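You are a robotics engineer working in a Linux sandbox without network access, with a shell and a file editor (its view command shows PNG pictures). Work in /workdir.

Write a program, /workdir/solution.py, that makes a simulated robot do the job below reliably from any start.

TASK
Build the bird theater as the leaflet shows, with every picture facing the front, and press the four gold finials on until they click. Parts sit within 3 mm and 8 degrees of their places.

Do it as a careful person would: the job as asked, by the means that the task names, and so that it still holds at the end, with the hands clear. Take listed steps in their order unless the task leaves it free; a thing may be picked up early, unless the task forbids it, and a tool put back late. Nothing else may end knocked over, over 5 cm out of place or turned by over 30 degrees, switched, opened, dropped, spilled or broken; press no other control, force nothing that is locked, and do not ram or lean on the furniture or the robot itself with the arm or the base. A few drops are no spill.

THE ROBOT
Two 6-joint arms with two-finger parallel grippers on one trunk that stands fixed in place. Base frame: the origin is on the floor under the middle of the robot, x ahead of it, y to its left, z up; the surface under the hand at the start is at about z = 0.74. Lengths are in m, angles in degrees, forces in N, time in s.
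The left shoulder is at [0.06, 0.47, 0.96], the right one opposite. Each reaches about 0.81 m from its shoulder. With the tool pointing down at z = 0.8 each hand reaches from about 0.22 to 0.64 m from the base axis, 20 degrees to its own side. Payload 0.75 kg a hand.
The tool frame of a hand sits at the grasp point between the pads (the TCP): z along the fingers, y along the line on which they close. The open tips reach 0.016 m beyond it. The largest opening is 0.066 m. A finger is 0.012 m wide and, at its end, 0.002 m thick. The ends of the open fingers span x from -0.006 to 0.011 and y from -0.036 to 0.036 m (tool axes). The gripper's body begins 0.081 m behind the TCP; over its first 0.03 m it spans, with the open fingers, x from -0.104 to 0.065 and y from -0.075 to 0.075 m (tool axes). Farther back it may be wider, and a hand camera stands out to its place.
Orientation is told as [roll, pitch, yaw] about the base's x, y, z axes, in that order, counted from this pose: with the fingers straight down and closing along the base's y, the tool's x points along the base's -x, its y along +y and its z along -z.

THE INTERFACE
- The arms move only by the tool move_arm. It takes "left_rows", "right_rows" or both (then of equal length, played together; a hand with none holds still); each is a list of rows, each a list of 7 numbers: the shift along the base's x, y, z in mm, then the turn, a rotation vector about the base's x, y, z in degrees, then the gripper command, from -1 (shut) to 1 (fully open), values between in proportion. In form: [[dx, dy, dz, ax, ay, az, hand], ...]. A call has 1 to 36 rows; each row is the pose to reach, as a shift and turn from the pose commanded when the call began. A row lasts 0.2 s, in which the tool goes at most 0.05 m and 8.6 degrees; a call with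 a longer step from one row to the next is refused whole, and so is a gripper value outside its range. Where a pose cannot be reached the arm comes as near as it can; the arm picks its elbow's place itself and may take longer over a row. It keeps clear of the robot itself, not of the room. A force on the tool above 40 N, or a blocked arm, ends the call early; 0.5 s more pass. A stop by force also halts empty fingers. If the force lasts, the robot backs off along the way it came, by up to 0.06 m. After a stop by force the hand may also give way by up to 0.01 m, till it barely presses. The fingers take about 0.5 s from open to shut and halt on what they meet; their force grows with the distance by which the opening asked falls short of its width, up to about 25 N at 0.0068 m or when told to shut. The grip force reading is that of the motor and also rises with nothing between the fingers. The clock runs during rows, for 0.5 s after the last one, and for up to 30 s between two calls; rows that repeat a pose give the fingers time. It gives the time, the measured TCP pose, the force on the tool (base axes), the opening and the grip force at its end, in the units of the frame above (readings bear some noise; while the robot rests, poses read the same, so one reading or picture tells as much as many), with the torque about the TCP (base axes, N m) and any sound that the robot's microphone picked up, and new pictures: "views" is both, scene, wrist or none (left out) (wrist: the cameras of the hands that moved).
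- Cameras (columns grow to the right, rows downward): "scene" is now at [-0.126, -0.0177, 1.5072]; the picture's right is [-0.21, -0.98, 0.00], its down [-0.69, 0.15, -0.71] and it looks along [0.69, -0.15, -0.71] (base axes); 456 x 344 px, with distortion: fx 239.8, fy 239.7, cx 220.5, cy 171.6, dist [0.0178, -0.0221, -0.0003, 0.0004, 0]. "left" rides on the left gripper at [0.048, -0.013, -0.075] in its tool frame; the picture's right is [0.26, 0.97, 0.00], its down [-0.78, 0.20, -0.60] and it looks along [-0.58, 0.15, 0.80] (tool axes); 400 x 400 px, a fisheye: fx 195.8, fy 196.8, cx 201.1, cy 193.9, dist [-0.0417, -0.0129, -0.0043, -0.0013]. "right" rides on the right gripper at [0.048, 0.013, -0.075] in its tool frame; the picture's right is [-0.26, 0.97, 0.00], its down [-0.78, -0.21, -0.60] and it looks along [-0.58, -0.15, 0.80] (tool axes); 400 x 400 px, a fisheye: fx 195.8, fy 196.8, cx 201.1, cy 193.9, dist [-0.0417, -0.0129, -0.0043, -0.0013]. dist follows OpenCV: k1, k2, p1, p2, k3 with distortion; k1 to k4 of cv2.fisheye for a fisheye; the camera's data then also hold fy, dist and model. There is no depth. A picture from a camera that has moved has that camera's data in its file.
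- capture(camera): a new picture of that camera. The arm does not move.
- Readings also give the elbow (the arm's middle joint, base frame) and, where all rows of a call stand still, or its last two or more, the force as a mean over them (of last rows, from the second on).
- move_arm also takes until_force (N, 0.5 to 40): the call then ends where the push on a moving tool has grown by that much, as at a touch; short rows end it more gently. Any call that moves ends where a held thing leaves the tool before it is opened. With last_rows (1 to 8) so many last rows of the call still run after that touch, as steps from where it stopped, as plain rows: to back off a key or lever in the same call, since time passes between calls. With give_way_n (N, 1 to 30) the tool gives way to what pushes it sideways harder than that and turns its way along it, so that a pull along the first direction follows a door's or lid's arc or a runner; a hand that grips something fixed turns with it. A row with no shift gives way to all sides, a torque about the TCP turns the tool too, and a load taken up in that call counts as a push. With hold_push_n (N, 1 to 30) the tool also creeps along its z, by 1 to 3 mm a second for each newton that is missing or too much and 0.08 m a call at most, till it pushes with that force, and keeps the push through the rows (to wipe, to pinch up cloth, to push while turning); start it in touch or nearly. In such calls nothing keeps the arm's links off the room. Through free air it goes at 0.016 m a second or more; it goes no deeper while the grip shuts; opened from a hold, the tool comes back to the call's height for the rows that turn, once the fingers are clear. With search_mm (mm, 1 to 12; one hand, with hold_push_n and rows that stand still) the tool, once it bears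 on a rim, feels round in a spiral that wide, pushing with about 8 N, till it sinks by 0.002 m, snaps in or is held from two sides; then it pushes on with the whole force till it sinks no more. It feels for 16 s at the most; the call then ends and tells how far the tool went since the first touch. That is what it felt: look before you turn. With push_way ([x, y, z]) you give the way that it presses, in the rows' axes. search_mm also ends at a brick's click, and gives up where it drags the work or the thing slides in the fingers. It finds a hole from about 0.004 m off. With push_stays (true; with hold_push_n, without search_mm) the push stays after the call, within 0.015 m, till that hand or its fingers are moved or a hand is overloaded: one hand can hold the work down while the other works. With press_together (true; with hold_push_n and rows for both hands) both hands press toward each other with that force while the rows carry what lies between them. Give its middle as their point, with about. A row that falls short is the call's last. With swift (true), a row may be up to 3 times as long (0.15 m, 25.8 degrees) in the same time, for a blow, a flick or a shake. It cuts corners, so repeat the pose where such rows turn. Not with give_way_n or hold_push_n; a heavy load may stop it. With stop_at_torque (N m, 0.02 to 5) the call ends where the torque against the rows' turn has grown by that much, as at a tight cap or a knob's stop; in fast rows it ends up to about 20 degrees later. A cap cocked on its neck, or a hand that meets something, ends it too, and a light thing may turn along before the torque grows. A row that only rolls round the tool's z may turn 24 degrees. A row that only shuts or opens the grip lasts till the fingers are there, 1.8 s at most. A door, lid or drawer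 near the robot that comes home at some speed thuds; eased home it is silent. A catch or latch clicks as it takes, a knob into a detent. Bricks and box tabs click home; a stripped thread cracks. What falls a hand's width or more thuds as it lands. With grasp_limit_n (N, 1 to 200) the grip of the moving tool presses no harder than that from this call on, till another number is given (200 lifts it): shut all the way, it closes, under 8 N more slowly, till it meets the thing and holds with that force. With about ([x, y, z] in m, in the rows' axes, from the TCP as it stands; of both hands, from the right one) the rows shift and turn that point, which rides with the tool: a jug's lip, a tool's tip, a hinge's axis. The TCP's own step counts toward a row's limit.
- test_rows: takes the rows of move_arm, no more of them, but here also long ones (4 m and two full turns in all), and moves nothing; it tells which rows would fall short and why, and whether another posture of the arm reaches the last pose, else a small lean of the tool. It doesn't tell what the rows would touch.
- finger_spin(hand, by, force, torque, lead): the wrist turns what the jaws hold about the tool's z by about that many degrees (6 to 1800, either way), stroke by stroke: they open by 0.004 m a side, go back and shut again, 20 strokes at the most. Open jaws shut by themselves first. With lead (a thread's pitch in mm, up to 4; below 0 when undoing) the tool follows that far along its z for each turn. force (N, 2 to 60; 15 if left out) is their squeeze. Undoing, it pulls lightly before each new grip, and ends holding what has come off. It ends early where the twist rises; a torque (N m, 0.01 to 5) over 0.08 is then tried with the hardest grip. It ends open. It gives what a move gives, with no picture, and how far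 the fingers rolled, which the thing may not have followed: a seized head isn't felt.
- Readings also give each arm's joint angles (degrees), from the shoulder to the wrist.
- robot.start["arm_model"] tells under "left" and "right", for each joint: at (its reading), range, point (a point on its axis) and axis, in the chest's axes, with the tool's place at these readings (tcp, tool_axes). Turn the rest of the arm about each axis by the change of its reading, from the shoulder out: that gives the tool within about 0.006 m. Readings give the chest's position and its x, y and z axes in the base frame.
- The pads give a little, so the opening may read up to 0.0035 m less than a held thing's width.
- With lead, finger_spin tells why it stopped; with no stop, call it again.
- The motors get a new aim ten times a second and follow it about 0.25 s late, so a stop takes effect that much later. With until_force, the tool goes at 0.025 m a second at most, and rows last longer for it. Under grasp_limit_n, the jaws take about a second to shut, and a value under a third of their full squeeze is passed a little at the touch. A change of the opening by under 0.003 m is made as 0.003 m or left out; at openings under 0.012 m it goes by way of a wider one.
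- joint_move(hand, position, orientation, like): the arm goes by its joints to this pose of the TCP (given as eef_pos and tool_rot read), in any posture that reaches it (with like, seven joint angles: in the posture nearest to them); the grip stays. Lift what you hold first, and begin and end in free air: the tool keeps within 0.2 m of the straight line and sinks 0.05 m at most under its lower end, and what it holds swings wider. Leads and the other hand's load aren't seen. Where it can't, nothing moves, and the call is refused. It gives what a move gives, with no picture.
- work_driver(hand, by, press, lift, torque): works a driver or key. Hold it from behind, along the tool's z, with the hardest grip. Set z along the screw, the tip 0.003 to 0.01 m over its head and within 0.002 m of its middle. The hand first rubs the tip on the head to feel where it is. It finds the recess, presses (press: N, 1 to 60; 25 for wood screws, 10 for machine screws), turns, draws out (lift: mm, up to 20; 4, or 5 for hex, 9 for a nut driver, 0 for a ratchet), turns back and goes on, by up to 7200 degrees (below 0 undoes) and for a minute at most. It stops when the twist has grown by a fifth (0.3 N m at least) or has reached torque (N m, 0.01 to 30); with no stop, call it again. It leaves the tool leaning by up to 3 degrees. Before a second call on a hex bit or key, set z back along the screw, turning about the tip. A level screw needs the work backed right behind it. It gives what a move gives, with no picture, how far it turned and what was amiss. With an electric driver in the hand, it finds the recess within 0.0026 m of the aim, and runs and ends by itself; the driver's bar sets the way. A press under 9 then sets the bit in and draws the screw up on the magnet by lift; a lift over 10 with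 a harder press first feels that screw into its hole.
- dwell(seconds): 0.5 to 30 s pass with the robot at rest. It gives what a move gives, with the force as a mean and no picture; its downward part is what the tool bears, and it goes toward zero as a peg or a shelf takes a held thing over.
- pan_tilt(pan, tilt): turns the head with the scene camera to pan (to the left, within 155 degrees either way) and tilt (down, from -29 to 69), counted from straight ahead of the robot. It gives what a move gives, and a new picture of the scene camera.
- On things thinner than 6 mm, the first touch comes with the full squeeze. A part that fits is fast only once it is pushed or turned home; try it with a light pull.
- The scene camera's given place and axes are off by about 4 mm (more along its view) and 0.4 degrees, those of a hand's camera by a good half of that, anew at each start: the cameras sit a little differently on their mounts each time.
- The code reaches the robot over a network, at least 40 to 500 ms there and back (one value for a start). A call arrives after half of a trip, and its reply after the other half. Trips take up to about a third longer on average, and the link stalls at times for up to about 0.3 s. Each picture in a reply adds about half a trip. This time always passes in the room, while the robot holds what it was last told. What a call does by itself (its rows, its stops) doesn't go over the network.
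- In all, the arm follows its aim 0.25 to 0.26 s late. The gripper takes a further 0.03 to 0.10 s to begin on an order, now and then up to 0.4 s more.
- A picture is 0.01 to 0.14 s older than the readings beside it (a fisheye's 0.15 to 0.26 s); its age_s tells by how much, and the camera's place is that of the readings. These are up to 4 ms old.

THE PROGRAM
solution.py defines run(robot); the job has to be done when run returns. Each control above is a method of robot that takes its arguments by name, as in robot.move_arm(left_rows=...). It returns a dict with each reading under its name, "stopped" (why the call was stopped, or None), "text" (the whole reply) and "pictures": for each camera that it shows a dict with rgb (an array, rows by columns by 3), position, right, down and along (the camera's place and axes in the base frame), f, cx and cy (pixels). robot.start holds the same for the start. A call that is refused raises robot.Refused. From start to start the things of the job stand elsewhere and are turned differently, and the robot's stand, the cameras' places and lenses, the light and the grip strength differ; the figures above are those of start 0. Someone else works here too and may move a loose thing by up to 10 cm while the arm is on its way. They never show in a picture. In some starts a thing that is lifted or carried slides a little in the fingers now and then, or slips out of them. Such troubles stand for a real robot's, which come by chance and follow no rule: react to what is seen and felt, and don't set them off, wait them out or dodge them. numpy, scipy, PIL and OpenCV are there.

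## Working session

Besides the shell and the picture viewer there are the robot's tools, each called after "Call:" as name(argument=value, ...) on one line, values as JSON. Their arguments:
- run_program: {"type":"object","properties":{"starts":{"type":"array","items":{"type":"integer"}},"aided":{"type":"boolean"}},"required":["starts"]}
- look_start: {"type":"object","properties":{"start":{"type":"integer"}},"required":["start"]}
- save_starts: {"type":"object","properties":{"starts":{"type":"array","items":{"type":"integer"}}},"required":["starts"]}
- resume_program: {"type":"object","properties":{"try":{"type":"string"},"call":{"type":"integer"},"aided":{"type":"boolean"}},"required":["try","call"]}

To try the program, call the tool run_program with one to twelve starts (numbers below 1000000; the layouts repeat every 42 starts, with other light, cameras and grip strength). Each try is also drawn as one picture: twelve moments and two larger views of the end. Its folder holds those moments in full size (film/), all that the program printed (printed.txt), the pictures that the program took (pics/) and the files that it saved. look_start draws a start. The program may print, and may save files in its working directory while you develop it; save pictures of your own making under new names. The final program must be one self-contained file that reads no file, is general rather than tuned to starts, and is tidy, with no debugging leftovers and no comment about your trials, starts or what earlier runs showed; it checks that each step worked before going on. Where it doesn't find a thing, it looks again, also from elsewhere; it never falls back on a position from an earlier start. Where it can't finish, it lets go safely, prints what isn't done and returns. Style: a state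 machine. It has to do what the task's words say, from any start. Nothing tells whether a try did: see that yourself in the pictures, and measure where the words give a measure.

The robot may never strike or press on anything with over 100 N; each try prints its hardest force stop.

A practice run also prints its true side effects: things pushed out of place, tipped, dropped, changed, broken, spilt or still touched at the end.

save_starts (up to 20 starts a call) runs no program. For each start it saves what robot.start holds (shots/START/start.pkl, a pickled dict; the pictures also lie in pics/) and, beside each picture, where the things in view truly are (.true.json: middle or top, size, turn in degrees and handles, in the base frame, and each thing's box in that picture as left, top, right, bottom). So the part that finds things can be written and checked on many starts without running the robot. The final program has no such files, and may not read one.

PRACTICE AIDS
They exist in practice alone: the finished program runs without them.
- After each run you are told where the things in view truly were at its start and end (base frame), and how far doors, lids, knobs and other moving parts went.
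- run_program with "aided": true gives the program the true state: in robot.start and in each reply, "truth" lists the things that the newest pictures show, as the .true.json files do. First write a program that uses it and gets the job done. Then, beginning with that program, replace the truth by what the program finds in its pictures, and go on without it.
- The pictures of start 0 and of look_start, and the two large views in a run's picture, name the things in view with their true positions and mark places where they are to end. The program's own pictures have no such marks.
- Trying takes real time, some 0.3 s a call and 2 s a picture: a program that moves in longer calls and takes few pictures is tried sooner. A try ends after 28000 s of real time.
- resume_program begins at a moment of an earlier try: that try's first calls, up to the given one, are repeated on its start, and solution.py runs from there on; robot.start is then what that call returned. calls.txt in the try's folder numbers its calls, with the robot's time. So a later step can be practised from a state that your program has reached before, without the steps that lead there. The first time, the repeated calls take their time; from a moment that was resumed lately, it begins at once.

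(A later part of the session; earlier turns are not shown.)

```bash
cd /workdir/dev && export OMP_NUM_THREADS=1 && cat harness.py && echo ------- && cat e13.py && ./mk e13.py && python3 -c "import lib; print('ok')" && (python3 -m pyflakes --version 2>/dev/null; true)
```

```text
# ---- development harness (not part of the final program) ----
import pickle, sys, time, os, io, traceback
np.set_printoptions(precision=2, suppress=True, linewidth=200)
class _P(pickle.Pickler):
    def persistent_id(self, o):
        if isinstance(o, Lens): return ('lens', o.focal, o.middle, o.dist, o.fisheye, o.height, o.width)
        if isinstance(o, _Robot): return ('robot',)
    def reducer_override(self, o):
        return NotImplemented
_LENS = {}
class _U(pickle.Unpickler):
    robot = None
    def find_class(self, m, n):
        if n == 'Dev' and n not in globals(): n = 'Builder'
        return globals()[n] if n in globals() and not m.startswith(('numpy', 'scipy', 'builtins')) else super().find_class(m, n)
    def persistent_load(self, p):
        if p[0] == 'robot': return self.robot
        k = (tuple(p[1]), tuple(p[2]))
        if k not in _LENS:
            _LENS[k] = Lens(dict(f=p[1][0], fy=p[1][1], cx=p[2][0], cy=p[2][1], dist=p[3], model='fisheye' if p[4] else 'radial', rgb=np.zeros((p[5], p[6], 3))))
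        return _LENS[k]
def _dump(o, path):
    import types
    m = sys.modules.setdefault(Lens.__module__, types.ModuleType(Lens.__module__))
    for k, v in list(globals().items()):
        if isinstance(v, type) and v.__module__ == Lens.__module__: setattr(m, k, v)
    with open(path, 'wb') as f: _P(f).dump(o)
def _load(path, robot=None):
    with open(path, 'rb') as f:
        u = _U(f); u.robot = robot; return u.load()
class _Robot:
    def __init__(s, r): s.r = r; s.start = r.start; s.Refused = r.Refused; s.n = 0; s.t = 0; s.last = r.start; s.truth = r.start.get('truth'); s.log = []
    def __getattr__(s, k):
        def call(**kw):
            r = getattr(s.r, k)(**kw); s.n += 1; s.t = r.get('t', s.t)
            if 't' in r: s.last = r
            if r.get('truth'): s.truth = r['truth']
            s.log.append((s.n, k, kw, {a: b for a, b in r.items() if a != 'pictures'}))
            extra = [l for l in r.get('text', '').split('\n') if l and not l.startswith(('t:', 'left_', 'right_', 'chest', 'head pan', 'left joints', 'right joints')) and 'picture' not in l and k != 'capture']
            if extra or r.get('stopped'): note('  REPLY', r.get('stopped'), extra)
            return r
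        return call
_R = None; _OUT = None; _K = [0]
def note(*a):
    print('[%d %.0fs]' % ((_R.n, _R.t) if _R else (0, 0)), *a, file=_OUT, flush=True)
_observe = Rig.observe
def _logged(self, lens, rgb, camera, *a, **k):
    if _R is None: return _observe(self, lens, rgb, camera, *a, **k)
    side = camera.carrier.side if camera.carrier else 'head'
    _dump((self, lens, rgb.astype(np.uint8), camera, _R.truth), 'obs/%04d.pkl' % _R.n)
    T0 = inv(camera.pose) @ self.bodies['board'].pose; t = time.process_time()
    rep = _observe(self, lens, rgb, camera, *a, **k)
    d = log(inv(camera.pose) @ self.bodies['board'].pose @ inv(T0))
    note('  look', side, 'jump %.1fmm %.2fdeg %.1fs' % (norm(d[:3]), norm(d[3:]) / DEG, time.process_time() - t), ' '.join('%s:%d/%.2f' % (n.replace(' card', '').replace('inial ', '').replace(' wall', 'W'), c, f) for n, (c, f) in rep.items() if c > 8))
    return rep
Rig.observe = _logged
def truth(name):
    return [(np.array(t['centre']) * 1000, t['yaw'], t['tilt']) for t in (_R.truth or []) if name in t['name']]
def run(robot):
    global _R, _OUT
    _OUT = open('out.txt', 'w'); os.makedirs('obs', exist_ok=True); os.makedirs('snap', exist_ok=True)
    _R = _Robot(robot)
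    try: main(_R)
    except Exception:
        note(traceback.format_exc()); print(traceback.format_exc()[-400:])
    finally:
        pickle.dump(_R.log, open('log.pkl', 'wb'))
_move = Rig.move
def _checked(self, paths, **k):
    if _R is not None and self.home is not None:
        for arm, path in paths.items():
            if len(path) < 14 or not k.get('free', True): continue
            best = min((gap(self.outline(arm, arm.pose_at(path[i])), self.things() + self.room()), i) for i in list(range(0, len(path), 3)) + [len(path) - 1])
            if best[0] < 4: note('  CLEAR', arm.side, 'things %.0f@%d of %d' % (best + (len(path),)))
    return _move(self, paths, **k)
Rig.move = _checked
_guide = Worker.guide
def _guided(self, arm, goal, offsets, **k):
    offsets = list(offsets); h = _guide(self, arm, goal, offsets, **k)
    note('  guide', len(offsets), 'to %.1f' % offsets[-1][2], six(inv(goal) @ arm.held.pose), self.robot.last[arm.side + '_ft_force'], arm.opening); return h
Worker.guide = _guided
def snap(o, name):
    _dump(o, 'snap/%s_%d.pkl' % (name, _R.n)); note('SNAP', name)
def six(T): return log(T) / spread(1, 1)
Rig.__getstate__ = lambda self: {**self.__dict__, 'views': [], 'considered': {}}
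_weigh = Search.among
def _among(self, poses):
    f = _weigh(self, poses); self.last = f; return f
_on = Search.on_board
def _on_board(self, *a):
    t = time.process_time(); f = _on(self, *a)
    if _R is not None: note('  FIND', self.name, 'gain %.0f presence %.2f' % f[:2], apply(f.pose, MIDDLES[self.name]), 'x', f.pose[:3, 0], 'z', f.pose[:3, 2], '%.1fs' % (time.process_time() - t))
    return f
Search.on_board = _on_board
_TN={'robin':'robin','flower':'flower','fern':'fern','roof':'roof','sky card':'sky','green card':'green','yellow card':'yellow','brown card':'brown','red card':'red c'}
def err(w, part):
    T = _R.truth or []
    for t in T:
        if t['name'] == 'theater floor': _K[1:] = [np.array(t['centre'])]
    if len(_K) < 2: return ''
    c = apply(part.pose, MIDDLES[part.name]) - apply(w.floor.pose, (0, 0, 57.5))
    ts = [(np.array(t['centre']) - _K[1]) * 1000 for t in T if _TN.get(part.name, 'wall' if 'wall' in part.name else 'finial') in t['name']]
    if not ts: return 'err ?'
    e = c - min(ts, key=lambda t: norm(t - c))
    return ('BADERR' if norm(e) > 4 else 'err') + ' %.1f %.1f %.1f' % tuple(e)
_agree = agreement
def agreement(reports, presence):
    _K[0] = _agree(reports, presence); return _K[0]
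_confirm = Builder.confirm
def _confirmed(self, least):
    try: return _confirm(self, least)
    finally: note('  CONFIRM', self.part.name, '%.2f' % _K[0], err(self, self.part))
Builder.confirm = _confirmed
_fob = first_or_better
def first_or_better(fits):
    r = _fob(fits)
    if _R is not None: note('  FITS' if r is fits[0] else '  REFIT', ' '.join('%.2f' % f.score for f in fits))
    return r
_hold = Builder.check_hold
def _held(self, doubt):
    try: return _hold(self, doubt)
    finally: note('  HOLD', self.part.name, six(inv(self.grasp.tool) @ inv(self.part.local.value)).round(1), err(self, self.part))
Builder.check_hold = _held
_judge = Builder.judge
def judge(self):
    middle = shift(*MIDDLES[self.step.name])
    note('  PLACED', self.step.name, six(inv(self.step.goal @ middle) @ self.part.local.value @ middle).round(1), err(self, self.part)); return _judge(self)
Builder.judge = judge
_troubled = Builder.troubled
def _tr(self, trouble, remedy):
    note('TROUBLE', self.troubles + 1, trouble); return _troubled(self, trouble, remedy)
Builder.troubled = _tr
_bear = Worker.bear_down
def _bearing(self, arm, most):
    n = _R.n; r = _bear(self, arm, most); note('  PRESS', self.clicked(), 'calls', _R.n - n, [l[3][arm.side + '_ft_force'] for l in _R.log[n - _R.n - 1:]][-2:-1]); return r
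Worker.bear_down = _bearing
_learn = Servo.doubt_aim
def _doubt(self):
    if _R is not None: note('  DOUBT')
    return _learn(self)
Servo.doubt_aim = _doubt
_close = Worker.closeness
def _closeness(self, paths):
    t = time.process_time(); r = _close(self, paths)
    if r > 0 and _R is not None: note('  NEAR', [len(p) for p in paths.values()], '%.0f' % r, '%.1fs' % (time.process_time() - t))
    return r
Worker.closeness = _closeness
_fb = find_board
def find_board(*a):
    r = _fb(*a)
    if _R is not None: note('  BOARD', r[0][:3, 3], r[1])
    return r
-------
def drive(w,state):
    while state:
        name=state.__name__
        if name in('choose','engage','press','recover'): snap(w,name+'_'+(w.step.name.replace(' ','') if w.todo else 'end'))
        t=time.process_time()
        try: state=state()
        except (Trouble,w.robot.Refused) as e: state=w.troubled(e,w.recover)
        note('STATE',name,'took %.1f'%(time.process_time()-t),w.step.name if w.todo else '',(w.arm.side,*six(w.grasp.tool).round().astype(int).tolist()) if name=='choose' and w.grasp else '')
RESUME=None
def main(robot):
    if RESUME:
        w=_load(RESUME,robot); drive(w,getattr(w,os.path.basename(RESUME).split('_')[0]))
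    else:
        w=Builder(robot); drive(w,w.survey)
ok
```

```bash
cd /workdir/dev && cat src/10_geometry.py src/20_drawing.py src/30_kit.py
```

```text
"""Builds the bird theater.

Every picture is compared with a drawing of the kit. One Kalman filter turns the offsets between
drawn and seen edges into the poses of the parts and into the errors of the arms and cameras. A
state machine works through the leaflet on top of that. Lengths are in mm.
"""
import itertools
from collections import namedtuple

import cv2
import numpy as np
from scipy.spatial import ConvexHull
from scipy.spatial.transform import Rotation

# ---------------------------------------------------------------------------------------------
# Poses: 4 x 4 matrices. A twist is a shift followed by a rotation vector.
# ---------------------------------------------------------------------------------------------
X, Y, Z = np.eye(3)
DEG = np.pi / 180


def pose(rotation=np.eye(3), place=(0, 0, 0)):
    T = np.eye(4)
    T[:3, :3], T[:3, 3] = rotation, place
    return T


def shift(x=0.0, y=0.0, z=0.0):
    return pose(place=(x, y, z))


def turn(axis, degrees):
    return pose(cv2.Rodrigues(np.asarray(axis, float) * degrees * DEG)[0])


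def inv(T):
    return pose(T[:3, :3].T, -T[:3, :3].T @ T[:3, 3])


def apply(T, points):
    return np.asarray(points) @ T[:3, :3].T + T[:3, 3]


def exp(twist):
    return pose(cv2.Rodrigues(np.array(twist[3:], float))[0], twist[:3])


def log(T):
    return np.r_[T[:3, 3], Rotation.from_matrix(T[:3, :3]).as_rotvec()]


def adjoint(T):
    A = np.zeros((6, 6))
    A[:3, :3] = A[3:, 3:] = T[:3, :3]
    A[:3, 3:] = np.cross(T[:3, 3], T[:3, :3].T).T
    return A


def difference(start, end):
    """The shift and the turn, both in the outer frame's axes, that lead from one pose to another."""
    return np.r_[end[:3, 3] - start[:3, 3], log(end @ inv(start))[3:]]


def displaced(T, change):
    return pose(exp(change)[:3, :3] @ T[:3, :3], T[:3, 3] + change[:3])


def azimuth(vector):
    return np.arctan2(vector[1], vector[0]) / DEG


def heading(T):
    return azimuth(T[:, 0])


def spread(mm, degrees):
    """Standard deviations of a pose; each argument is one number or one for each axis."""
    return np.r_[np.ones(3) * mm, np.ones(3) * degrees * DEG]


norm = np.linalg.norm

# ---------------------------------------------------------------------------------------------
# Arm kinematics, counted from the shoulder
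# ---------------------------------------------------------------------------------------------
SHOULDER = {'left': shift(60, 470, 960), 'right': shift(60, -470, 960)}
JOINT_SIGNS = {'left': np.array([-1, 1, 1, -1, 1, -1]), 'right': np.ones(6)}
JOINT_RANGE = np.array([[-170, -100, 5, -170, -100, -170], [170, 68, 172, 170, 122, 170]]) * DEG
UPPER_ARM, FOREARM, WRIST_TO_TCP = np.array([59.5, 0, 300]), 300, 199.7
LINKS = [(Z, shift()), (Y, shift()), (Y, shift(*UPPER_ARM) @ turn(Y, -90)),
         (X, shift(FOREARM)), (Y, shift()), (X, shift())]
FLANGE = shift(WRIST_TO_TCP) @ turn(Y, 90)
MASSES = {1: (0.8, UPPER_ARM / 2), 2: (0.75, X * FOREARM / 2), 5: (0.9, X * 80)}


def forward(q):
    """The tool's pose, the twist of each joint and the weight's torque on it (N m)."""
    T, twists, load = np.eye(4), np.zeros((6, 6)), np.zeros(6)
    for j, (axis, link) in enumerate(LINKS):
        T = T @ link @ turn(axis, q[j] / DEG)
        w = T[:3, :3] @ axis
        twists[:, j] = np.r_[np.cross(T[:3, 3], w), w]
        if j in MASSES:
            mass, middle = MASSES[j]
            rise = twists[2] + np.cross(twists[3:].T, apply(T, middle))[:, 2]
            load -= mass * 9.81e-3 * rise
    return T @ FLANGE, twists, load


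def forearm_pose(q):
    return turn(Z, q[0] / DEG) @ turn(Y, q[1] / DEG) @ LINKS[2][1] @ turn(Y, q[2] / DEG)


def inverse(T, near):
    """The joint angles nearest to the given ones that reach a pose, or None."""
    flange = T @ inv(FLANGE)
    x, y, z = flange[:3, 3]
    upper, crank = norm(UPPER_ARM), np.arctan2(UPPER_ARM[0], UPPER_ARM[2])
    cosine = (x * x + y * y + z * z - upper ** 2 - FOREARM ** 2) / (2 * upper * FOREARM)
    if abs(cosine) > 1:
        return None
    bend = np.arccos(cosine)
    q1, q3 = np.arctan2(y, x), bend + crank
    q2 = np.arctan2(np.hypot(x, y), z) - np.arctan2(FOREARM * np.sin(bend), upper + FOREARM * cosine) - crank
    M = inv(turn(Z, q1 / DEG) @ turn(Y, (q2 + q3) / DEG - 90)) @ flange
    options = [np.array([q1, q2, q3, np.arctan2(s * M[1, 0], -s * M[2, 0]), s * np.arccos(np.clip(M[0, 0], -1, 1)),
                         np.arctan2(s * M[0, 1], s * M[0, 2])]) for s in (1, -1)]
    return min(options, key=lambda q: np.abs(q - near).sum())


def tool_jacobian(T, twists):
    """How the joints shift the TCP and turn the tool, in the shoulder's axes."""
    return adjoint(shift(*-T[:3, 3])) @ twists


# ---------------------------------------------------------------------------------------------
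# Drawing what a camera should see
# ---------------------------------------------------------------------------------------------
class Lens:
    """Projection of one camera, with its pixels' rays sorted into square tiles."""
    TILE = 8

    def __init__(self, picture):
        self.focal = np.array([picture['f'], picture['fy']])
        self.middle = np.array([picture['cx'], picture['cy']])
        self.dist = np.array(picture['dist'], float)
        self.fisheye = picture['model'] == 'fisheye'
        self.height, self.width = picture['rgb'].shape[:2]
        self.tiles = {fine: self.tiled_rays(fine) for fine in (1, 2)}

    def bulge(self, angle):
        return np.polyval(np.r_[self.dist[::-1], 1], angle * angle)

    def project(self, points):
        if self.fisheye:
            radius = np.maximum(norm(points[..., :2], axis=-1, keepdims=True), 1e-9)
            angle = np.minimum(np.arctan2(radius, points[..., 2:]), 1.4)
            return self.middle + self.focal * points[..., :2] * angle * self.bulge(angle) / radius
        k1, k2, p1, p2, k3 = self.dist
        flat = np.clip(points[..., :2] / np.maximum(points[..., 2:], 1e-3), -1.3, 1.3)
        u = (flat * flat).sum(-1, keepdims=True)
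        scale = 1 + u * (k1 + u * (k2 + u * k3)) + 2 * (flat @ [p2, p1])[..., None]
        return self.middle + self.focal * (flat * scale + u * [p2, p1])

    def rays(self, pixels):
        seen = (np.asarray(pixels, float) - self.middle) / self.focal
        if self.fisheye:
            radius = np.maximum(norm(seen, axis=-1, keepdims=True), 1e-9)
            angle = bent = np.minimum(radius, 1.1)
            for _ in range(8):
                angle = bent / self.bulge(angle)
            return np.concatenate([seen / radius * np.sin(angle), np.cos(angle)], -1)
        rays = np.concatenate([seen, np.ones_like(seen[..., :1])], -1)
        for _ in range(6):
            rays[..., :2] += seen - (self.project(rays) - self.middle) / self.focal
        return rays / norm(rays, axis=-1, keepdims=True)

    def slope(self, points, normals):
        """How far each point's pixel goes along its normal for each part of a twist."""
        pixels = self.project(points)
        moved = np.stack([((self.project(points + 0.01 * axis) - pixels) * normals).sum(1) for axis in (X, Y, Z)], 1)
        return np.hstack([moved, np.cross(points, moved)]) / 0.01

    def tiled_rays(self, fine):
        n, rows, columns = self.TILE * fine, self.height // self.TILE, self.width // self.TILE
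        pixels = (np.stack(np.meshgrid(np.arange(columns * n), np.arange(rows * n)), -1) + 0.5) / fine - 0.5
        rays = self.rays(pixels).reshape(rows, n, columns, n, 3).transpose(4, 0, 2, 1, 3).reshape(3, -1, n * n)
        middles = rays.mean(2)
        return rays.astype(np.float32), (middles / norm(middles, axis=0)).astype(np.float32)

    def untile(self, values, fine):
        n = self.TILE * fine
        return values.reshape(self.height // self.TILE, -1, n, n).transpose(0, 2, 1, 3).reshape(self.height * fine, -1)


class Solid:
    """A coloured convex solid. faces: (normal, colour) pairs; keep: tells which points are not cut away."""

    def __init__(self, corners, colour, faces=(), keep=None):
        hull = ConvexHull(np.asarray(corners, float))
        planes = hull.equations[np.unique(hull.equations.round(4) + 0.0, axis=0, return_index=True)[1]]
        self.corners, self.triangles = hull.points, hull.points[hull.simplices]
        self.normals, self.offsets, self.keep = planes[:, :3], -planes[:, 3], keep
        self.middle, self.half = (self.corners.max(0) + self.corners.min(0)) / 2, np.ptp(self.corners, axis=0) / 2
        self.radius = norm(self.corners - self.middle, axis=1).max()
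        self.colours = np.tile(np.array(colour, float), (len(planes), 1))
        for normal, shade in faces:
            self.colours[self.normals @ normal > 0.9] = shade

    def distance(self, points):
        return (points @ self.normals.T - self.offsets).max(-1)

    def surface(self, pitch):
        """Points about a pitch apart on the solid's faces."""
        points = []
        for triangle in self.triangles:
            n = int(norm(triangle - np.roll(triangle, 1, 0), axis=1).max() / pitch) + 1
            points.append(np.array([(i, j, n - i - j) for i in range(n + 1) for j in range(n + 1 - i)]) @ triangle / n)
        points = np.vstack(points)
        return points[np.unique(np.floor(points / pitch), axis=0, return_index=True)[1]]


def box(xs, ys, zs, colour, top=None, **more):
    more.setdefault('faces', [] if top is None else [(Z, top)])
    return Solid(list(itertools.product(xs, ys, zs)), colour, **more)


def lathe(x, y, profile, colour, sides=12, **more):
    """A solid turned about an upright axis; profile: (radius, height) pairs."""
    grow = 2 / (1 + np.cos(np.pi / sides))
    return Solid([(x + grow * r * np.cos(a), y + grow * r * np.sin(a), z)
                  for r, z in profile for a in np.arange(sides) * 2 * np.pi / sides], colour, **more)


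def cast(rays, normals, room):
    """For rays from the origin at the solid normals . x <= room: nearness, the same per front face, and hits."""
    nearness = (normals / room[:, None]).astype(np.float32) @ rays
    fronts = nearness[room < 0]
    entry = fronts.min(0)
    return entry, fronts, entry > nearness[room >= 0].max(0, initial=0)


def draw(lens, camera, things, fine=1):
    """Colour, inverse distance and index of the thing at each pixel. things: (solids, pose) pairs."""
    rays, middles = lens.tiles[fine]
    nearest, face = np.zeros(rays.shape[1:], np.float32), np.zeros(rays.shape[1:], np.int32)
    colours, owners = [np.array([TABLE])], [-1]
    tile_angle, per_tile = 0.92 * lens.TILE / lens.focal[0], rays.shape[2]
    for index, (solids, T) in enumerate(things):
        to_camera, eye = camera[:3, :3].T @ T[:3, :3], apply(inv(T), camera[:3, 3])
        for solid in solids:
            room, normals = solid.offsets - solid.normals @ eye + 1e-6, solid.normals @ to_camera.T
            wider = room + tile_angle * (norm(solid.middle - eye) + solid.radius)
            if room.min() > -6:
                continue
            tiles = np.flatnonzero(cast(middles, normals, wider)[2]) if wider.min() < 0 else np.arange(len(nearest))
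            if not len(tiles):
                continue
            some = rays[:, tiles].reshape(3, -1)
            entry, fronts, hit = cast(some, normals, room)
            hit = np.flatnonzero(hit & (entry > nearest[tiles].ravel()))
            if solid.keep:
                hit = hit[solid.keep((some[:, hit] / entry[hit]).T @ to_camera + eye)]
            at = tiles[hit // per_tile], hit % per_tile
            nearest[at], face[at] = entry[hit], len(owners) + fronts[:, hit].argmin(0)
            upward = solid.normals[room < 0] @ T[2, :3]
            colours.append(solid.colours[room < 0] * (0.72 + 0.28 * upward[:, None]))
            owners += [index] * len(upward)
    face = lens.untile(face, fine)
    rgb = np.vstack(colours).astype(np.float32)[face]
    rgb = cv2.resize(rgb, (lens.width, lens.height), interpolation=cv2.INTER_AREA)
    return rgb, lens.untile(nearest, fine)[::fine, ::fine], np.array(owners)[face[::fine, ::fine]]


# ---------------------------------------------------------------------------------------------
# Matching a drawing's edges with a picture
# ---------------------------------------------------------------------------------------------
OPPONENT = np.array([[1 / 3, 1 / 3, 1 / 3], [0.9, -0.9, 0], [0.45, 0.45, -0.9]], np.float32)


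def sample(image, pixels, mode=cv2.INTER_LINEAR):
    flat = pixels.reshape(len(pixels), -1, 2).astype(np.float32)
    values = cv2.remap(image.astype(np.float32), flat[..., 0], flat[..., 1], mode, borderMode=cv2.BORDER_REPLICATE)
    return values.reshape(pixels.shape[:-1] + image.shape[2:])


def along(pixels, normals, steps):
    return pixels[:, None] + np.asarray(steps)[:, None] * normals[:, None]


def summit(before, here, after):
    """Where the parabola through three values has its top, counted from the middle one."""
    return np.clip(0.5 * (before - after) / np.minimum(before - 2 * here + after, -1e-6), -0.5, 0.5)


def free_of_robot(rgb):
    """The pixels that show neither the black robot nor the dark rim of a fisheye picture."""
    soft = cv2.GaussianBlur(rgb, (0, 0), 1.2)
    dark = ((soft.max(2) < 52) & (np.ptp(soft, axis=2) < 12)).astype(np.uint8)
    _, labels, stats, _ = cv2.connectedComponentsWithStats(cv2.morphologyEx(dark, cv2.MORPH_OPEN, np.ones((5, 5))))
    large = (labels > 0) & (stats[labels, cv2.CC_STAT_AREA] > 1200)
    return cv2.dilate(large.astype(np.uint8), np.ones((3, 3))) == 0


def balanced(rgb, drawn, usable):
    """The picture with the drawing's brightness and colour cast."""
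    if usable.sum() < 200:
        return rgb
    return (rgb / np.median((rgb[usable][::7] + 1) / (drawn[usable][::7] + 1), axis=0)).astype(np.float32)


def find_edges(image, usable):
    """Pixels and normals of evenly spaced points on the straight edges of a drawing."""
    gx, gy = cv2.Sobel(image, -1, 1, 0) / 8, cv2.Sobel(image, -1, 0, 1) / 8
    xx, yy, xy = [cv2.GaussianBlur(t.sum(2), (0, 0), 0.8) for t in (gx * gx, gy * gy, gx * gy)]
    strength = np.sqrt((gx * gx + gy * gy).sum(2))
    v, u = np.nonzero((strength > 3.5) & (np.hypot(xx - yy, 2 * xy) > 0.75 * (xx + yy)) & usable)
    angle = 0.5 * np.arctan2(2 * xy[v, u], (xx - yy)[v, u])
    pixels, normals = np.stack([u, v], 1).astype(float), np.stack([np.cos(angle), np.sin(angle)], 1)
    if not 0 < len(pixels) < 32000:
        return pixels[:0], normals[:0]
    before, here, after = sample(strength, along(pixels, normals, (-1, 0, 1))).T
    ridge = np.flatnonzero((here >= before) & (here > after))
    ridge = ridge[np.unique(v[ridge] // 3 * 1000 + u[ridge] // 3, return_index=True)[1]]
    return (pixels + normals * summit(before, here, after)[:, None])[ridge], normals[ridge]


class Edges:
    """Edge points of a drawing, each with the shifts along its normal at which the picture looks alike."""

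    def __init__(self, lens, rgb, usable, drawing, reach, blur):
        drawn, nearness, owners = drawing
        usable = cv2.erode(usable.astype(np.uint8), np.ones((5, 5))) > 0
        wanted = cv2.GaussianBlur(drawn @ OPPONENT.T, (0, 0), np.hypot(blur, 1))
        seen = cv2.GaussianBlur(balanced(rgb, drawn, usable & (owners >= 0)) @ OPPONENT.T, (0, 0), blur)
        self.pixels, self.normals = pixels, normals = find_edges(wanted, usable)
        if not len(pixels):
            return
        sides, each = along(pixels, normals, (-1.2, 1.2)), np.arange(len(pixels))
        near = sample(nearness, sides, cv2.INTER_NEAREST)
        self.owners = sample(owners, sides, cv2.INTER_NEAREST)[each, near.argmax(1)].astype(int)
        self.points = lens.rays(pixels) / np.maximum(near.max(1), 3e-4)[:, None]

        def profile(image, length):
            line = along(pixels, normals, np.arange(-length - 0.5, length + 1))
            aside = normals[:, None, ::-1] * [1.2, -1.2]
            return np.diff(sum(sample(image, line + k * aside) for k in (-1, 0, 1)), axis=1) / 3

        half = max(3, round(2.2 * np.hypot(blur, 1)))
        window = np.sqrt(np.hanning(2 * half + 5)[2:-2])
        a = profile(wanted, half) * window[:, None]
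        b = np.lib.stride_tricks.sliding_window_view(profile(seen, half + reach), 2 * half + 1, axis=1) * window
        ab, aa, bb = np.einsum('ntc,ndct->nd', a, b), (a * a).sum((1, 2))[:, None], (b * b).sum((2, 3)) + 6
        alike = np.clip(ab / np.sqrt(aa * bb), 0, 1) ** 4 * 2 * np.sqrt(aa * bb) / (aa + bb)
        response, steps = ab / bb ** 0.25, np.arange(1 - reach, reach)
        before, here, after = response[:, :-2], response[:, 1:-1], response[:, 2:]
        peaks = (here >= before) & (here > after) & (sample(usable, along(pixels, normals, steps)) > 0.9)
        self.shifts, self.alike = steps + summit(before, here, after), alike[:, 1:-1] * peaks
        self.contrast = np.minimum(np.sqrt(aa[:, 0]) / 25, 1)

    def choose(self, expected, width):
        """For each point the likeliest shift near the expected one, and the trust in it."""
        weights = self.alike * np.exp(-0.5 * ((self.shifts - expected[:, None]) / width[:, None]) ** 2)
        best = np.arange(len(weights)), weights.argmax(1)
        return self.shifts[best], weights[best] / (weights.sum(1) + 0.15)


# ---------------------------------------------------------------------------------------------
# The kit. The board's frame lies on its top under the middle of the floor; a part's frame lies
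# in the middle of its underside, turned as in the finished theater.
# ---------------------------------------------------------------------------------------------
TABLE, TAN, WALNUT = (165, 170, 168), (190, 165, 128), (165, 122, 95)
BOARD_TOP = 750
CORNERS = [(1, 1), (-1, 1), (1, -1), (-1, -1)]
SEAT, FLOOR_TOP, WALL_TOP, ROOF_TOP, POST_TOP = 4, 14, 100, 104, 115
POST_X, POST_Y = 55, 67
FINIAL_RADIUS, FINIAL_LENGTH = 8.25, 22
RACK = (-110, -195)
RACK_SLOTS = [(-110, -135), (-110, -195), (-110, -255)]
STANDS = [(95, 165), (35, 300), (-10, 165), (-90, 300), (-115, 165)]
SLOTS = {'robin': (10.5, -12), 'flower': (-10.5, 26), 'fern': (-31.5, -30)}
GROOVES = {'sky card': 42, 'green card': 21, 'yellow card': 0, 'brown card': -21, 'red card': -42}
WALLS = {'wall 1': shift(0, -POST_Y, FLOOR_TOP), 'wall 2': shift(0, POST_Y, FLOOR_TOP) @ turn(Z, 180)}
FINIALS = ['finial 1', 'finial 2', 'finial 3', 'finial 4']
PARTS = ['green card', 'yellow card', 'brown card', 'red card', 'sky card', *SLOTS, 'roof', *WALLS, *FINIALS]
CARD_BACK = (240, 205, 145)


def both(half, middle=0.0):
    return middle - half, middle + half


def board_solids():
    solids = [box(both(150), both(370), (-10, 0), (140, 110, 70), TAN),
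              box(both(13, RACK[0]), both(85, RACK[1]), (0, 14), (170, 135, 75), (250, 215, 155)),
              box((-145, -125), both(52), (-1, 0.02), (255, 245, 180))]
    solids += [box(both(2, x), both(8.6, y), (13, 14.02), (70, 50, 20)) for x, y in RACK_SLOTS]
    for x, y in STANDS:
        solids += [box(both(9, x), both(30, y), (0, 20), (150, 120, 65), (235, 205, 155)),
                   box(both(11.7, x), both(30, y), (0, SEAT), (150, 120, 65), (200, 175, 130))]
    for a, b in CORNERS:
        solids += [box((a * x, a * 76.5), (b * y, b * 90.5), (0, 6), (90, 55, 40), (140, 105, 88))
                   for x, y in ((68.5, 58.5), (44.5, 82.5))]
    return solids


def floor_solids():
    solids = [box(both(68), both(82), (0, FLOOR_TOP), (90, 55, 40), WALNUT),
              box((-68.02, -67), both(35), (3, 12), (130, 120, 85))]
    solids += [lathe(a * POST_X, b * POST_Y, [(3, FLOOR_TOP), (3, POST_TOP - 4), (1, POST_TOP)], (235, 190, 120))
               for a, b in CORNERS]
    for (x, y), colour in zip(SLOTS.values(), [(255, 150, 75), (180, 135, 225), (135, 185, 90)]):
        solids.append(box(both(2, x), both(8.6, y), (FLOOR_TOP - 1, FLOOR_TOP + 0.02), (30, 18, 12)))
        solids += [lathe(x, dot, [(3.65, FLOOR_TOP - 1), (3.65, FLOOR_TOP + 0.05)], colour) for dot in both(13.5, y)]
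    return solids


def wall_solids():
    pine = dict(colour=(205, 165, 100), faces=[(Z, (255, 238, 185))])
    solids = [box(both(63), (-7, 4), (0, 86), **pine), box(both(44), (-7.02, -6), (10, 76), (215, 205, 155))]
    for left in np.arange(-63, 63, 21):
        solids.append(Solid([(x, y, z) for z, gap in ((0, 1.5), (79, 1.5), (86, 3.6)) for y in (4, 9)
                             for x in (left + gap * (left > -63), left + 21 - gap * (left < 42))], **pine))
    solids += [box(both(1.5, x), (4, 8), (0, 79), (50, 32, 12)) for x in GROOVES.values()]
    return solids + [lathe(x, 0, [(3.55, 85), (3.55, 86.02)], (60, 42, 18)) for x in both(POST_X)]


def card_solids(colour, window=None, foot=None, border=None):
    """A card. It may have a window, a band of some height and colour at its foot, and a border round the window."""
    def outside(points, margin=0.0):
        return (np.abs((points[:, 1:] - (0, 43)) / np.add(window, margin)) ** 2.6).sum(1) > 1

    rim = np.minimum(np.array(colour) * 1.3 + 20, 255)
    solids = [box(both(1), both(62), (0, 85), colour, faces=[(X, CARD_BACK), (Z, rim)], keep=window and outside)]
    if foot:
        solids.append(box((-1.02, 0), both(61.9), (0.1, foot[0]), foot[1]))
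    if border:
        solids.append(box((-1.02, 0), both(60), (8, 80), border, keep=lambda at: outside(at) & ~outside(at, 3.2)))
    return solids


def oval(y, z, half_width, half_height):
    return [(y + half_width * np.cos(a), z + half_height * np.sin(a)) for a in np.arange(16) * np.pi / 8]


def cutout_solids(rim, stem_colour, stem_top, *figure):
    foot = [(stem_colour, itertools.product(both(half), zs)) for half, zs in ((8, (0, 12)), (5, (12, stem_top)))]
    return [Solid([(x, y, z) for y, z in outline for x in both(1.5)], rim, [(X, CARD_BACK), (-X, colour)])
            for colour, outline in foot + list(figure)]


def roof_solids():
    return [box(both(66), both(80), (0, 4), (30, 60, 65), (80, 138, 138)),
            box(both(44), both(54), (1, 4.02), (250, 246, 220)),
            box(both(8.5), both(22), (4, 22), (110, 70, 45), (150, 105, 80))
            ] + [lathe(a * POST_X, b * POST_Y, [(3.8, 1), (3.8, 4.02)], (100, 85, 65)) for a, b in CORNERS]


def finial_solids():
    dome = [(FINIAL_RADIUS * np.cos(a), 14 + 8 * np.sin(a)) for a in np.array([0, 11, 23, 36, 52, 76]) * DEG]
    return [lathe(0, 0, [(FINIAL_RADIUS, 0)] + dome, (225, 175, 62), sides=24),
            lathe(0, 0, [(3.5, -0.02), (3.5, 1)], (70, 45, 10), sides=8)]


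SOLIDS = {
    'board': board_solids(), 'floor': floor_solids(), 'roof': roof_solids(),
    'sky card': card_solids((165, 188, 200), foot=(25, (90, 115, 58))),
    'green card': card_solids((72, 112, 50), (34, 23)),
    'yellow card': card_solids((195, 150, 38), (40, 26)), 'brown card': card_solids((118, 71, 35), (46.5, 27.5)),
    'red card': card_solids((122, 38, 32), (49.5, 31), foot=(7.5, (45, 68, 115)), border=(175, 115, 52)),
    'robin': cutout_solids((130, 85, 50), (85, 50, 25), 37, ((130, 65, 30), oval(-8, 56, 6.3, 6.3)),
                           ((110, 60, 30), [(14, 34), (15, 36), (7, 50), (-2, 55), (-12, 48), (-8, 39)])),
    'flower': cutout_solids((100, 130, 72), (40, 60, 25), 28, ((105, 72, 118), oval(0, 38.3, 13.8, 13.8))),
    'fern': cutout_solids((75, 110, 60), (40, 60, 25), 20, ((78, 103, 40), oval(0, 33, 10, 16))),
    **dict.fromkeys(WALLS, wall_solids()), **dict.fromkeys(FINIALS, finial_solids())}

# The hand, in its tool frame. A finger's y counts from its pad.
BLACK = (20, 20, 20)
FINGERTIP = np.array([3.5, 0, 16.5])
FINGER_OUTLINE = np.array([[14.34, 13.3, -10], [8.92, 0.58, 17.95], [-0.87, 0.11, 16.73], [-15.66, 4.14, -25]])
FINGER_SECTIONS = [((-1, 9), (0, 1.5), 16.7), ((-10.5, 14.4), (2.5, 13.4), -10), ((-18, 19), (4, 21), -30),
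                   ((-28, 29), (4, 27), -50), ((-24, 24), (4, 27), -81)]
FINGER = {s: [Solid([(x, s * y, z) for xs, ys, z in pair for x in xs for y in ys], BLACK)
              for pair in zip(FINGER_SECTIONS, FINGER_SECTIONS[1:])] for s in (1, -1)}
PALM = [box(both(28), both(76), (-110, -81), BLACK), box((-104, -28), both(32), (-140, -84), BLACK),
        box(both(34), both(34), (-230, -110), BLACK)]
CAMERA_HOUSING = box((43, 65), both(24), (-95, -71), BLACK)
FOREARM_BOX = box((-30, FOREARM + 30), both(45), both(35), BLACK)
FOREARM_POINTS = FOREARM_BOX.surface(20)
FINGER_POINTS = np.vstack([solid.surface(4) for solid in FINGER[1]])
PALM_POINTS = np.vstack([solid.surface(6) for solid in PALM + [CAMERA_HOUSING]])
```

```bash
cd /workdir/dev && cat src/40_belief.py src/45_search.py
```

```text
# ---------------------------------------------------------------------------------------------
# What the robot believes about itself and the things
# ---------------------------------------------------------------------------------------------
class Unknown:
    """A vector or a pose that the filter estimates."""

    def __init__(self, belief, value, sigma):
        size = len(belief.cov)
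        self.belief, self.span = belief, slice(size, size + 6)
        belief.cov = np.pad(belief.cov, (0, 6))
        belief.unknowns.append(self)
        self.reset(value, sigma)

    def reset(self, value, sigma):
        self.value = np.array(value, float)
        self.belief.cov[self.span] = self.belief.cov[:, self.span] = 0
        self.loosen(sigma)

    def loosen(self, sigma, frame=np.eye(4)):
        """Adds doubt; for a pose it may be given in another frame that rides on it."""
        root = adjoint(frame) * sigma
        self.belief.cov[self.span, self.span] += root @ root.T

    def fade(self, keep, sigma):
        """Forgets a part of what is known about a vector that wanders about zero."""
        self.value *= keep
        self.belief.cov[self.span] *= keep
        self.belief.cov[:, self.span] *= keep
        self.loosen(sigma * np.sqrt(1 - keep ** 2))

    def nudge(self, step):
        self.value = self.value + step[self.span] if self.value.ndim == 1 else self.value @ exp(step[self.span])


class Body:
    """A rigid thing whose pose is estimated relative to what carries it (None: the room)."""

    def __init__(self, belief, name, carrier, local, sigma):
        self.belief, self.name, self.carrier, self.lost = belief, name, carrier, False
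        self.local = Unknown(belief, local, sigma)

    def place(self, carrier, local, sigma):
        self.carrier, self.lost = carrier, False
        self.local.reset(local, sigma)

    def locate(self):
        """The pose, and its twist for each entry of the filter's state."""
        T, slopes = self.carrier.locate() if self.carrier else (np.eye(4), np.zeros((6, len(self.belief.cov))))
        T = T @ self.local.value
        slopes[:, self.local.span] += adjoint(T)
        return T, slopes

    @property
    def pose(self):
        return (self.carrier.pose if self.carrier else np.eye(4)) @ self.local.value


class Belief:
    """A Kalman filter that is fed with the edges in pictures."""
    STAGES = [(24, 2.0, 1), (14, 1.5, 1), (7, 1.0, 1), (4, 0.6, 2)]     # reach, blur, fineness of the drawing
    MODEL_ERROR = np.diag(spread(0.1, 0.08) ** 2)

    def __init__(self):
        self.cov, self.unknowns = np.zeros((0, 0)), []

    def nudge(self, step):
        for unknown in self.unknowns:
            unknown.nudge(step)

    def weights(self, slopes, sigma):
        return np.linalg.inv(slopes @ self.cov @ slopes.T + np.diag(np.square(sigma)))

    def surprise(self, slopes, misses, sigma):
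        """About 1 for a measurement that is as near to what was expected as it should be."""
        return misses @ self.weights(slopes, sigma) @ misses / len(misses)

    def measure(self, slopes, misses, sigma):
        """An ordinary Kalman update, which gives little weight to a wild measurement."""
        crossed = self.cov @ slopes.T
        gain = crossed @ self.weights(slopes, sigma) / max(1, self.surprise(slopes, misses, sigma) / 10)
        self.cov = self.cov - gain @ crossed.T
        self.cov = (self.cov + self.cov.T) / 2
        self.nudge(gain @ misses)

    def edges(self, lens, rgb, usable, camera, bodies, hands, stage):
        """The bodies' edge points, the slopes of their pixels by each body's twist, and those by the state."""
        reach, blur, fine = stage
        eye, eye_slopes = camera.locate()
        located = [body.locate() for body in bodies]
        things = [(SOLIDS[body.name], T) for body, (T, _) in zip(bodies, located)]
        drawing = draw(lens, eye, things + hands, fine)
        edges = Edges(lens, rgb, usable & (drawing[2] < len(bodies)), drawing, reach, blur)
        if not len(edges.pixels):
            return None
        edges.contrast *= (edges.owners >= 0) & (edges.owners < len(bodies))
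        edges.owners = np.clip(edges.owners, 0, len(bodies) - 1)
        to_camera = np.array([adjoint(inv(eye) @ T) for T, _ in located])
        by_twist = np.einsum('ni,nij->nj', lens.slope(edges.points, edges.normals), to_camera[edges.owners])
        return edges, by_twist, np.array([adjoint(inv(T)) @ (slopes - eye_slopes) for T, slopes in located])

    def observe(self, lens, rgb, camera, bodies, hands):
        """Fits the state to a picture. Gives for each body how much of its edges showed and the share that fitted."""
        usable, known, moved = free_of_robot(rgb), np.linalg.inv(self.cov), np.zeros(len(self.cov))
        index, report, information = 2, {body.name: (0, 0) for body in bodies}, known
        first = True
        while index < len(self.STAGES):
            found = self.edges(lens, rgb, usable, camera, bodies, hands, self.STAGES[index])
            if found is None:
                break
            edges, by_twist, by_state = found
            member = (edges.owners == np.arange(len(bodies))[:, None]) * edges.contrast
            twist_cov = (by_state @ self.cov @ by_state.transpose(0, 2, 1))[edges.owners]
            doubt = np.sqrt(np.einsum('ni,nij,nj->n', by_twist, twist_cov, by_twist))
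            if first:
                first = False
                worst = (member @ doubt / (member.sum(1) + 5)).max()
                if worst > 2.5:
                    index = 0 if worst > 6 else 1
                    continue
            reach, step = self.STAGES[index][0], np.zeros(len(moved))
            for width in np.geomspace(0.6 * reach, max(0.6, reach / 8), 7):
                expected = (by_twist * (by_state @ step)[edges.owners]).sum(1)
                shifts, trust = edges.choose(expected, np.minimum(width, 3 * doubt + 1))
                share = member @ trust / (member.sum(1) + 1e-6)
                weights = member * trust * np.clip(share[:, None] / 0.15 - 1, 0.02, 1) / (2 * width) ** 2
                stiffness = np.einsum('bn,ni,nj->bij', weights, by_twist, by_twist, optimize=True)
                soften = np.linalg.inv(np.eye(6) + stiffness @ self.MODEL_ERROR)
                stacked = by_state.reshape(-1, len(moved))
                information = known + stacked.T @ (soften @ stiffness @ by_state).reshape(stacked.shape)
                pull = stacked.T @ (soften @ (weights * shifts @ by_twist)[..., None]).ravel()
                step = np.linalg.solve(information, pull - known @ moved)
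            self.nudge(step)
            moved += step
            report = {body.name: pair for body, pair in zip(bodies, zip(member.sum(1), share))}
            index += 1
        self.cov = np.linalg.inv(information)
        self.cov = (self.cov + self.cov.T) / 2
        return report


# ---------------------------------------------------------------------------------------------
# Searching a picture for a thing whose place is not known
# ---------------------------------------------------------------------------------------------
def flat_poses(xs, ys, yaws, rest=np.eye(4)):
    """All poses on a grid, for a thing that rests in a given way."""
    poses = np.repeat([turn(Z, yaw) @ rest for yaw in yaws], len(xs) * len(ys), axis=0)
    poses[:, :2, 3] += np.tile(list(itertools.product(xs, ys)), (len(yaws), 1))
    return poses


def skin(solids, count):
    """About so many points on a thing's outside, with their normals, their colours and the area of each."""
    edges = [np.diff(solid.triangles, axis=1) for solid in solids]
    areas = [norm(np.cross(e[:, 0], e[:, 1]), axis=1) / 2 for e in edges]
    random, found, each = np.random.default_rng(0), [], np.concatenate(areas).sum() / count
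    for solid, area in zip(solids, areas):
        triangles = solid.triangles[random.choice(len(area), round(area.sum() / each), p=area / area.sum())]
        points = np.einsum('nk,nkc->nc', random.dirichlet(np.ones(3), len(triangles)), triangles)
        faces = (points @ solid.normals.T - solid.offsets).argmax(1)
        outside = np.min([other.distance(points + 0.01 * solid.normals[faces]) for other in solids], axis=0) > 0
        outside &= solid.keep(points) if solid.keep else True
        found.append(np.hstack([points, solid.normals[faces], solid.colours[faces]])[outside])
    return np.hsplit(random.permutation(np.vstack(found)), 3) + [each]


def moved_points(poses, points):
    return points @ poses[:, :3, :3].transpose(0, 2, 1) + poses[:, None, :3, 3]


def find_board(lens, rgb, eye, known, best):
    """The pose, near a guess, at which the colours of the board, of the known things on it and of the
    table around it agree best with a picture, and how well."""
    table = [box(both(186), both(410), (-12, -10), TABLE)]
    things = [(table, np.eye(4))] + [(SOLIDS[name], T) for name, T in known.items()]
    drawn, nearness, owners = draw(lens, inv(best) @ eye, things)
    v, u = 4 * np.array(np.nonzero(owners[::4, ::4] >= 0))
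    points = apply(inv(best) @ eye, lens.rays(np.stack([u, v], 1)) / nearness[v, u, None])
    colours, weights = drawn[v, u], 1 + 3.0 * (owners[v, u, None] > 1)
    image, free = cv2.GaussianBlur(tones(rgb), (0, 0), 1.5), free_of_robot(rgb)
    for reach, pitch, yaws in ((240, 20, (-10, 0, 10)), (20, 5, (-6, -4, -2, 0, 2, 4, 6))):
        grid = np.arange(-reach, reach + 1, pitch)
        poses, scores = best @ flat_poses(grid, grid, yaws), []
        for some in np.array_split(poses, len(poses) // 200):
            pixels = lens.project(moved_points(inv(eye) @ some, points))
            w = weights * sample(free, pixels)[..., None] + 1e-6
            a, b = [c - (c * w).sum(1, keepdims=True) / w.sum(1, keepdims=True)
                    for c in (np.clip(sample(image, pixels) - tones(colours.mean(0)), -4, 4), tones(colours)[None])]
            scores.append((w * a * b).sum((1, 2)) / np.sqrt((w * a * a).sum((1, 2)) * (weights * b * b).sum((1, 2))))
        best, score = poses[np.concatenate(scores).argmax()], np.concatenate(scores).max()
    return best, score


def tones(rgb):
    """Colours, counted from the board's, on a scale on which one step is about what light and shade do."""
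    tone = np.log((np.asarray(rgb) + 20) / (np.array(TAN) + 20)) @ OPPONENT.T
    chroma = norm(tone[..., 1:], axis=-1, keepdims=True) + 1e-6
    hue = tone[..., 1:] * np.log1p(chroma / 0.16) / (0.3 * chroma)
    return np.concatenate([tone[..., :1] / 0.22, hue], -1).astype(np.float32)


def unlike(seen, expected):
    return 1 - np.exp(-((seen - expected) ** 2).sum(-1) / 8)


class View:
    """A picture, with the camera's pose and the hands' solids counted from the board."""

    def __init__(self, lens, rgb, eye, hands):
        self.lens, self.rgb, self.eye, self.hands, self.free = lens, rgb, eye, hands, free_of_robot(rgb)
        self.drawn = self.nearness = self.usable = self.seen = self.plain = self.strange = None

    def expect(self, known):
        """Finds the pixels that the known things do not account for."""
        things = [(SOLIDS[name], T) for name, T in known.items()]
        self.drawn, self.nearness, owners = draw(self.lens, self.eye, things + self.hands)
        self.usable = self.free & (owners < len(things))
        self.seen = tones(cv2.GaussianBlur(balanced(self.rgb, self.drawn, self.usable & (owners >= 0)), (0, 0), 0.7))
        self.plain = tones(cv2.GaussianBlur(self.drawn, (0, 0), 1.1))
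        self.strange = unlike(self.seen, self.plain)

    def skim(self, name, poses, count):
        """For many poses of a part, judged by some points on it: the pixels that it accounts for, and its size."""
        points, normals, colours, area = SKINS[name]
        area *= max(1, len(points) / count)
        points, normals, colours = [values[:count].astype(np.float32) for values in (points, normals, colours)]
        layers, rates = np.dstack([self.seen, self.strange]), []
        for some in np.array_split(poses.astype(np.float32), len(poses) * len(points) // 100000 + 1):
            local = inv(self.eye).astype(np.float32) @ some
            seen = moved_points(local, points)
            far, pixels = norm(seen, axis=2), self.lens.project(seen)
            size = np.maximum(-((normals @ local[:, :3, :3].transpose(0, 2, 1)) * seen).sum(2), 0) / far ** 3
            size *= sample(self.usable, pixels) * (sample(self.nearness, pixels, cv2.INTER_NEAREST) * (far - 8) < 1)
            size *= (np.abs(pixels / (self.lens.width, self.lens.height) - 0.5) < 0.5).all(2)
            expected = tones(colours * (0.72 + 0.28 * (some[:, 2, :3] @ normals.T))[..., None])
            shown = sample(layers, pixels)
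            rates.append([(size * (shown[..., 3] - unlike(shown[..., :3], expected))).sum(1), size.sum(1)])
        return np.hstack(rates) * area * self.lens.focal[0] ** 2

    def weigh(self, name, T):
        """By how many pixels a part makes the drawing more like the picture, and by how many it could."""
        rgb, nearness, _ = draw(self.lens, self.eye, [(SOLIDS[name], T)])
        shows = nearness > self.nearness
        x, y, width, height = cv2.boundingRect(cv2.dilate(shows.astype(np.uint8), np.ones((13, 13))))
        if not width:
            return 0.0, 0.0
        crop = np.s_[y:y + height, x:x + width]
        drawn = np.where(shows[crop][..., None], rgb[crop], self.drawn[crop])
        drawn, plain = [tones(cv2.GaussianBlur(image, (0, 0), 1.1)) for image in (drawn, self.drawn[crop])]
        gain = unlike(self.seen[crop], plain) - unlike(self.seen[crop], drawn)
        return (gain * self.usable[crop]).sum(), (unlike(drawn, plain) * self.usable[crop]).sum()


Find = namedtuple('Find', 'gain presence pose')     # presence: from -1, surely not there, to 1, surely there
Fit = namedtuple('Fit', 'score pose')
PRESENT = 0.22


def agreement(reports, presence):
    """One figure for how well a part's edges and colours agree with some pictures."""
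    counts, shares = np.array(reports).T
    return counts @ shares / (counts.sum() + 3) + 0.4 * presence


class Search:
    """Looks for a part in some views. All poses count from the board."""

    def __init__(self, views, known, name):
        self.views, self.known, self.name = views, known, name
        for view in views:
            view.expect(known)

    def weigh(self, T):
        gain, worth = np.sum([view.weigh(self.name, T) for view in self.views], axis=0)
        return Find(gain, gain / (worth + 10), T)

    def skim(self, poses, count):
        gains, sizes = np.array([view.skim(self.name, poses, count) for view in self.views]).transpose(1, 0, 2)
        weights = 1 / np.sqrt(sizes + 30)
        sizes = (sizes * weights).sum(0)
        return (gains * weights).sum(0) / (sizes + 0.5 * np.median(sizes) + 2)

    def climb(self, T, pitch, angle):
        """The best pose near a given one, for a part that stays flat on what it lies on."""
        for part in (0.6, 0.4, 0.2, 0.1):
            steps = np.arange(-1, 2) * part
            poses = shift(*T[:3, 3]) @ flat_poses(steps * pitch, steps * pitch, steps * angle) @ pose(T[:3, :3])
            T = poses[self.skim(poses, 300).argmax()]
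        return T

    def fit(self, T, sigma, frame):
        """The pose fitted to the edges in the two views that show most of the part."""
        belief = Belief()
        bodies = [Body(belief, name, None, known, spread(0.3, 0.2)) for name, known in self.known.items()]
        part = Body(belief, self.name, None, T, spread(0.1, 0.1))
        eye = Body(belief, 'camera', None, np.eye(4), spread(1, 1))
        part.local.loosen(sigma, frame)
        reports = []
        for view in sorted(self.views, key=lambda view: view.weigh(self.name, T)[1])[-2:]:
            eye.place(None, view.eye, spread(0.5, 0.1))
            reports.append(belief.observe(view.lens, view.rgb, eye, bodies + [part], view.hands)[self.name])
        return Fit(agreement(reports, self.weigh(part.pose).presence), part.pose)

    def among(self, poses):
        return max(map(self.weigh, poses), key=lambda find: find.gain)

    def likeliest(self, poses, count):
        poses = poses[np.argsort(-self.skim(poses, 12 if self.name in FINIALS else 30))[:300]]
        return poses[np.argsort(-self.skim(poses, 200))[:count]]

    def resting(self, rest, turns, xs, ys):
        """The best poses in which the part rests on the board in one way: it and its look-alike."""
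        pitch, angle = (7, 30) if self.name in FINIALS else (18, 15)
        poses = flat_poses(np.arange(*xs, pitch), np.arange(*ys, pitch), range(0, turns, angle), rest)
        T = self.among([self.climb(T, pitch, angle) for T in self.likeliest(poses, 5)]).pose
        middle, sigma = T @ level_frame(self.name, T), spread((3, 3, 0), (0, 0, angle / 3 * (turns > 1)))
        twins = [middle @ turn(Z, yaw) @ inv(middle) @ T for yaw in (0, 90 if self.name == 'roof' else 180)[:turns]]
        return [self.fit(twin, sigma, level_frame(self.name, twin)).pose for twin in twins]

    def on_board(self, xs=both(145), ys=both(365)):
        """The part's pose in a stand or the rack, or else lying free."""
        finds = [self.among(SEATS[self.name])] if self.name in SEATS else []
        if not finds or finds[0].presence < PRESENT:
            finds += [self.among(self.resting(rest, turns, xs, ys)) for rest, turns in RESTS[self.name]]
        return max(finds, key=lambda find: find.gain)

    def in_hand(self, T, tips):
        """The pose of a part that may have slid and turned between the fingertips."""
        slides = np.array([shift(x, 0, z) @ turn(Y, angle) for x in range(-15, 16, 3) for z in range(-9, 22, 3)
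                           for angle in range(-40, 41, 5)])
        poses = [shift(z=z) @ T for z in (0, 5, -5, -10, -15, -20)]
        poses += list(self.likeliest(tips @ slides @ inv(tips) @ T, 2))
        return first_or_better([self.fit(P, spread((2, 0.2, 2), (0.5, 3, 0.5)), inv(P) @ tips) for P in poses])

    def in_guides(self, T, highest):
        """The pose of a part that sits at its goal or has stuck above it."""
        return first_or_better([self.fit(shift(z=z) @ T, spread((1, 1, 2), 1.5), shift(*MIDDLES[self.name]))
                                for z in np.arange(0, highest + 1, 5)])


def first_or_better(fits):
    """The first fit, unless another is clearly better."""
    best = max(fits, key=lambda fit: fit.score)
    return best if best.score > fits[0].score + 0.05 else fits[0]


def level_frame(name, T):
    """A frame in a part's middle that has the axes of what the part's pose counts from."""
    return pose(T[:3, :3].T, MIDDLES[name])


def resting(name, turned):
    """The pose of a part that lies on the board, turned so, with its middle over the origin."""
    corners = apply(turned, np.vstack([solid.corners for solid in SOLIDS[name]]))
    return shift(*-apply(turned, MIDDLES[name])[:2], -corners[:, 2].min()) @ turned


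SKINS = {name: skin(solids, 900 if name in WALLS else 350) for name, solids in SOLIDS.items() if name != 'board'}
MIDDLES = {name: (points.min(0) + points.max(0)) / 2 for name, (points, *_) in SKINS.items()}
SEATS = {name: [shift(x, y, SEAT) @ turn(Z, yaw) for x, y in seats for yaw in (0, 180)]
         for names, seats in ((GROOVES, STANDS), (SLOTS, RACK_SLOTS)) for name in names}
RESTS = {name: [(resting(name, turned), turns) for turned, turns in rests] for names, rests in (
    (['roof'], [(np.eye(4), 180)]),
    (WALLS, [(np.eye(4), 180)]),
    ([*GROOVES, *SLOTS], [(turn(Y, 90), 360), (turn(Y, -90), 360)]),
    (FINIALS, [(np.eye(4), 1), (turn(Y, 90), 180)])) for name in names}
```

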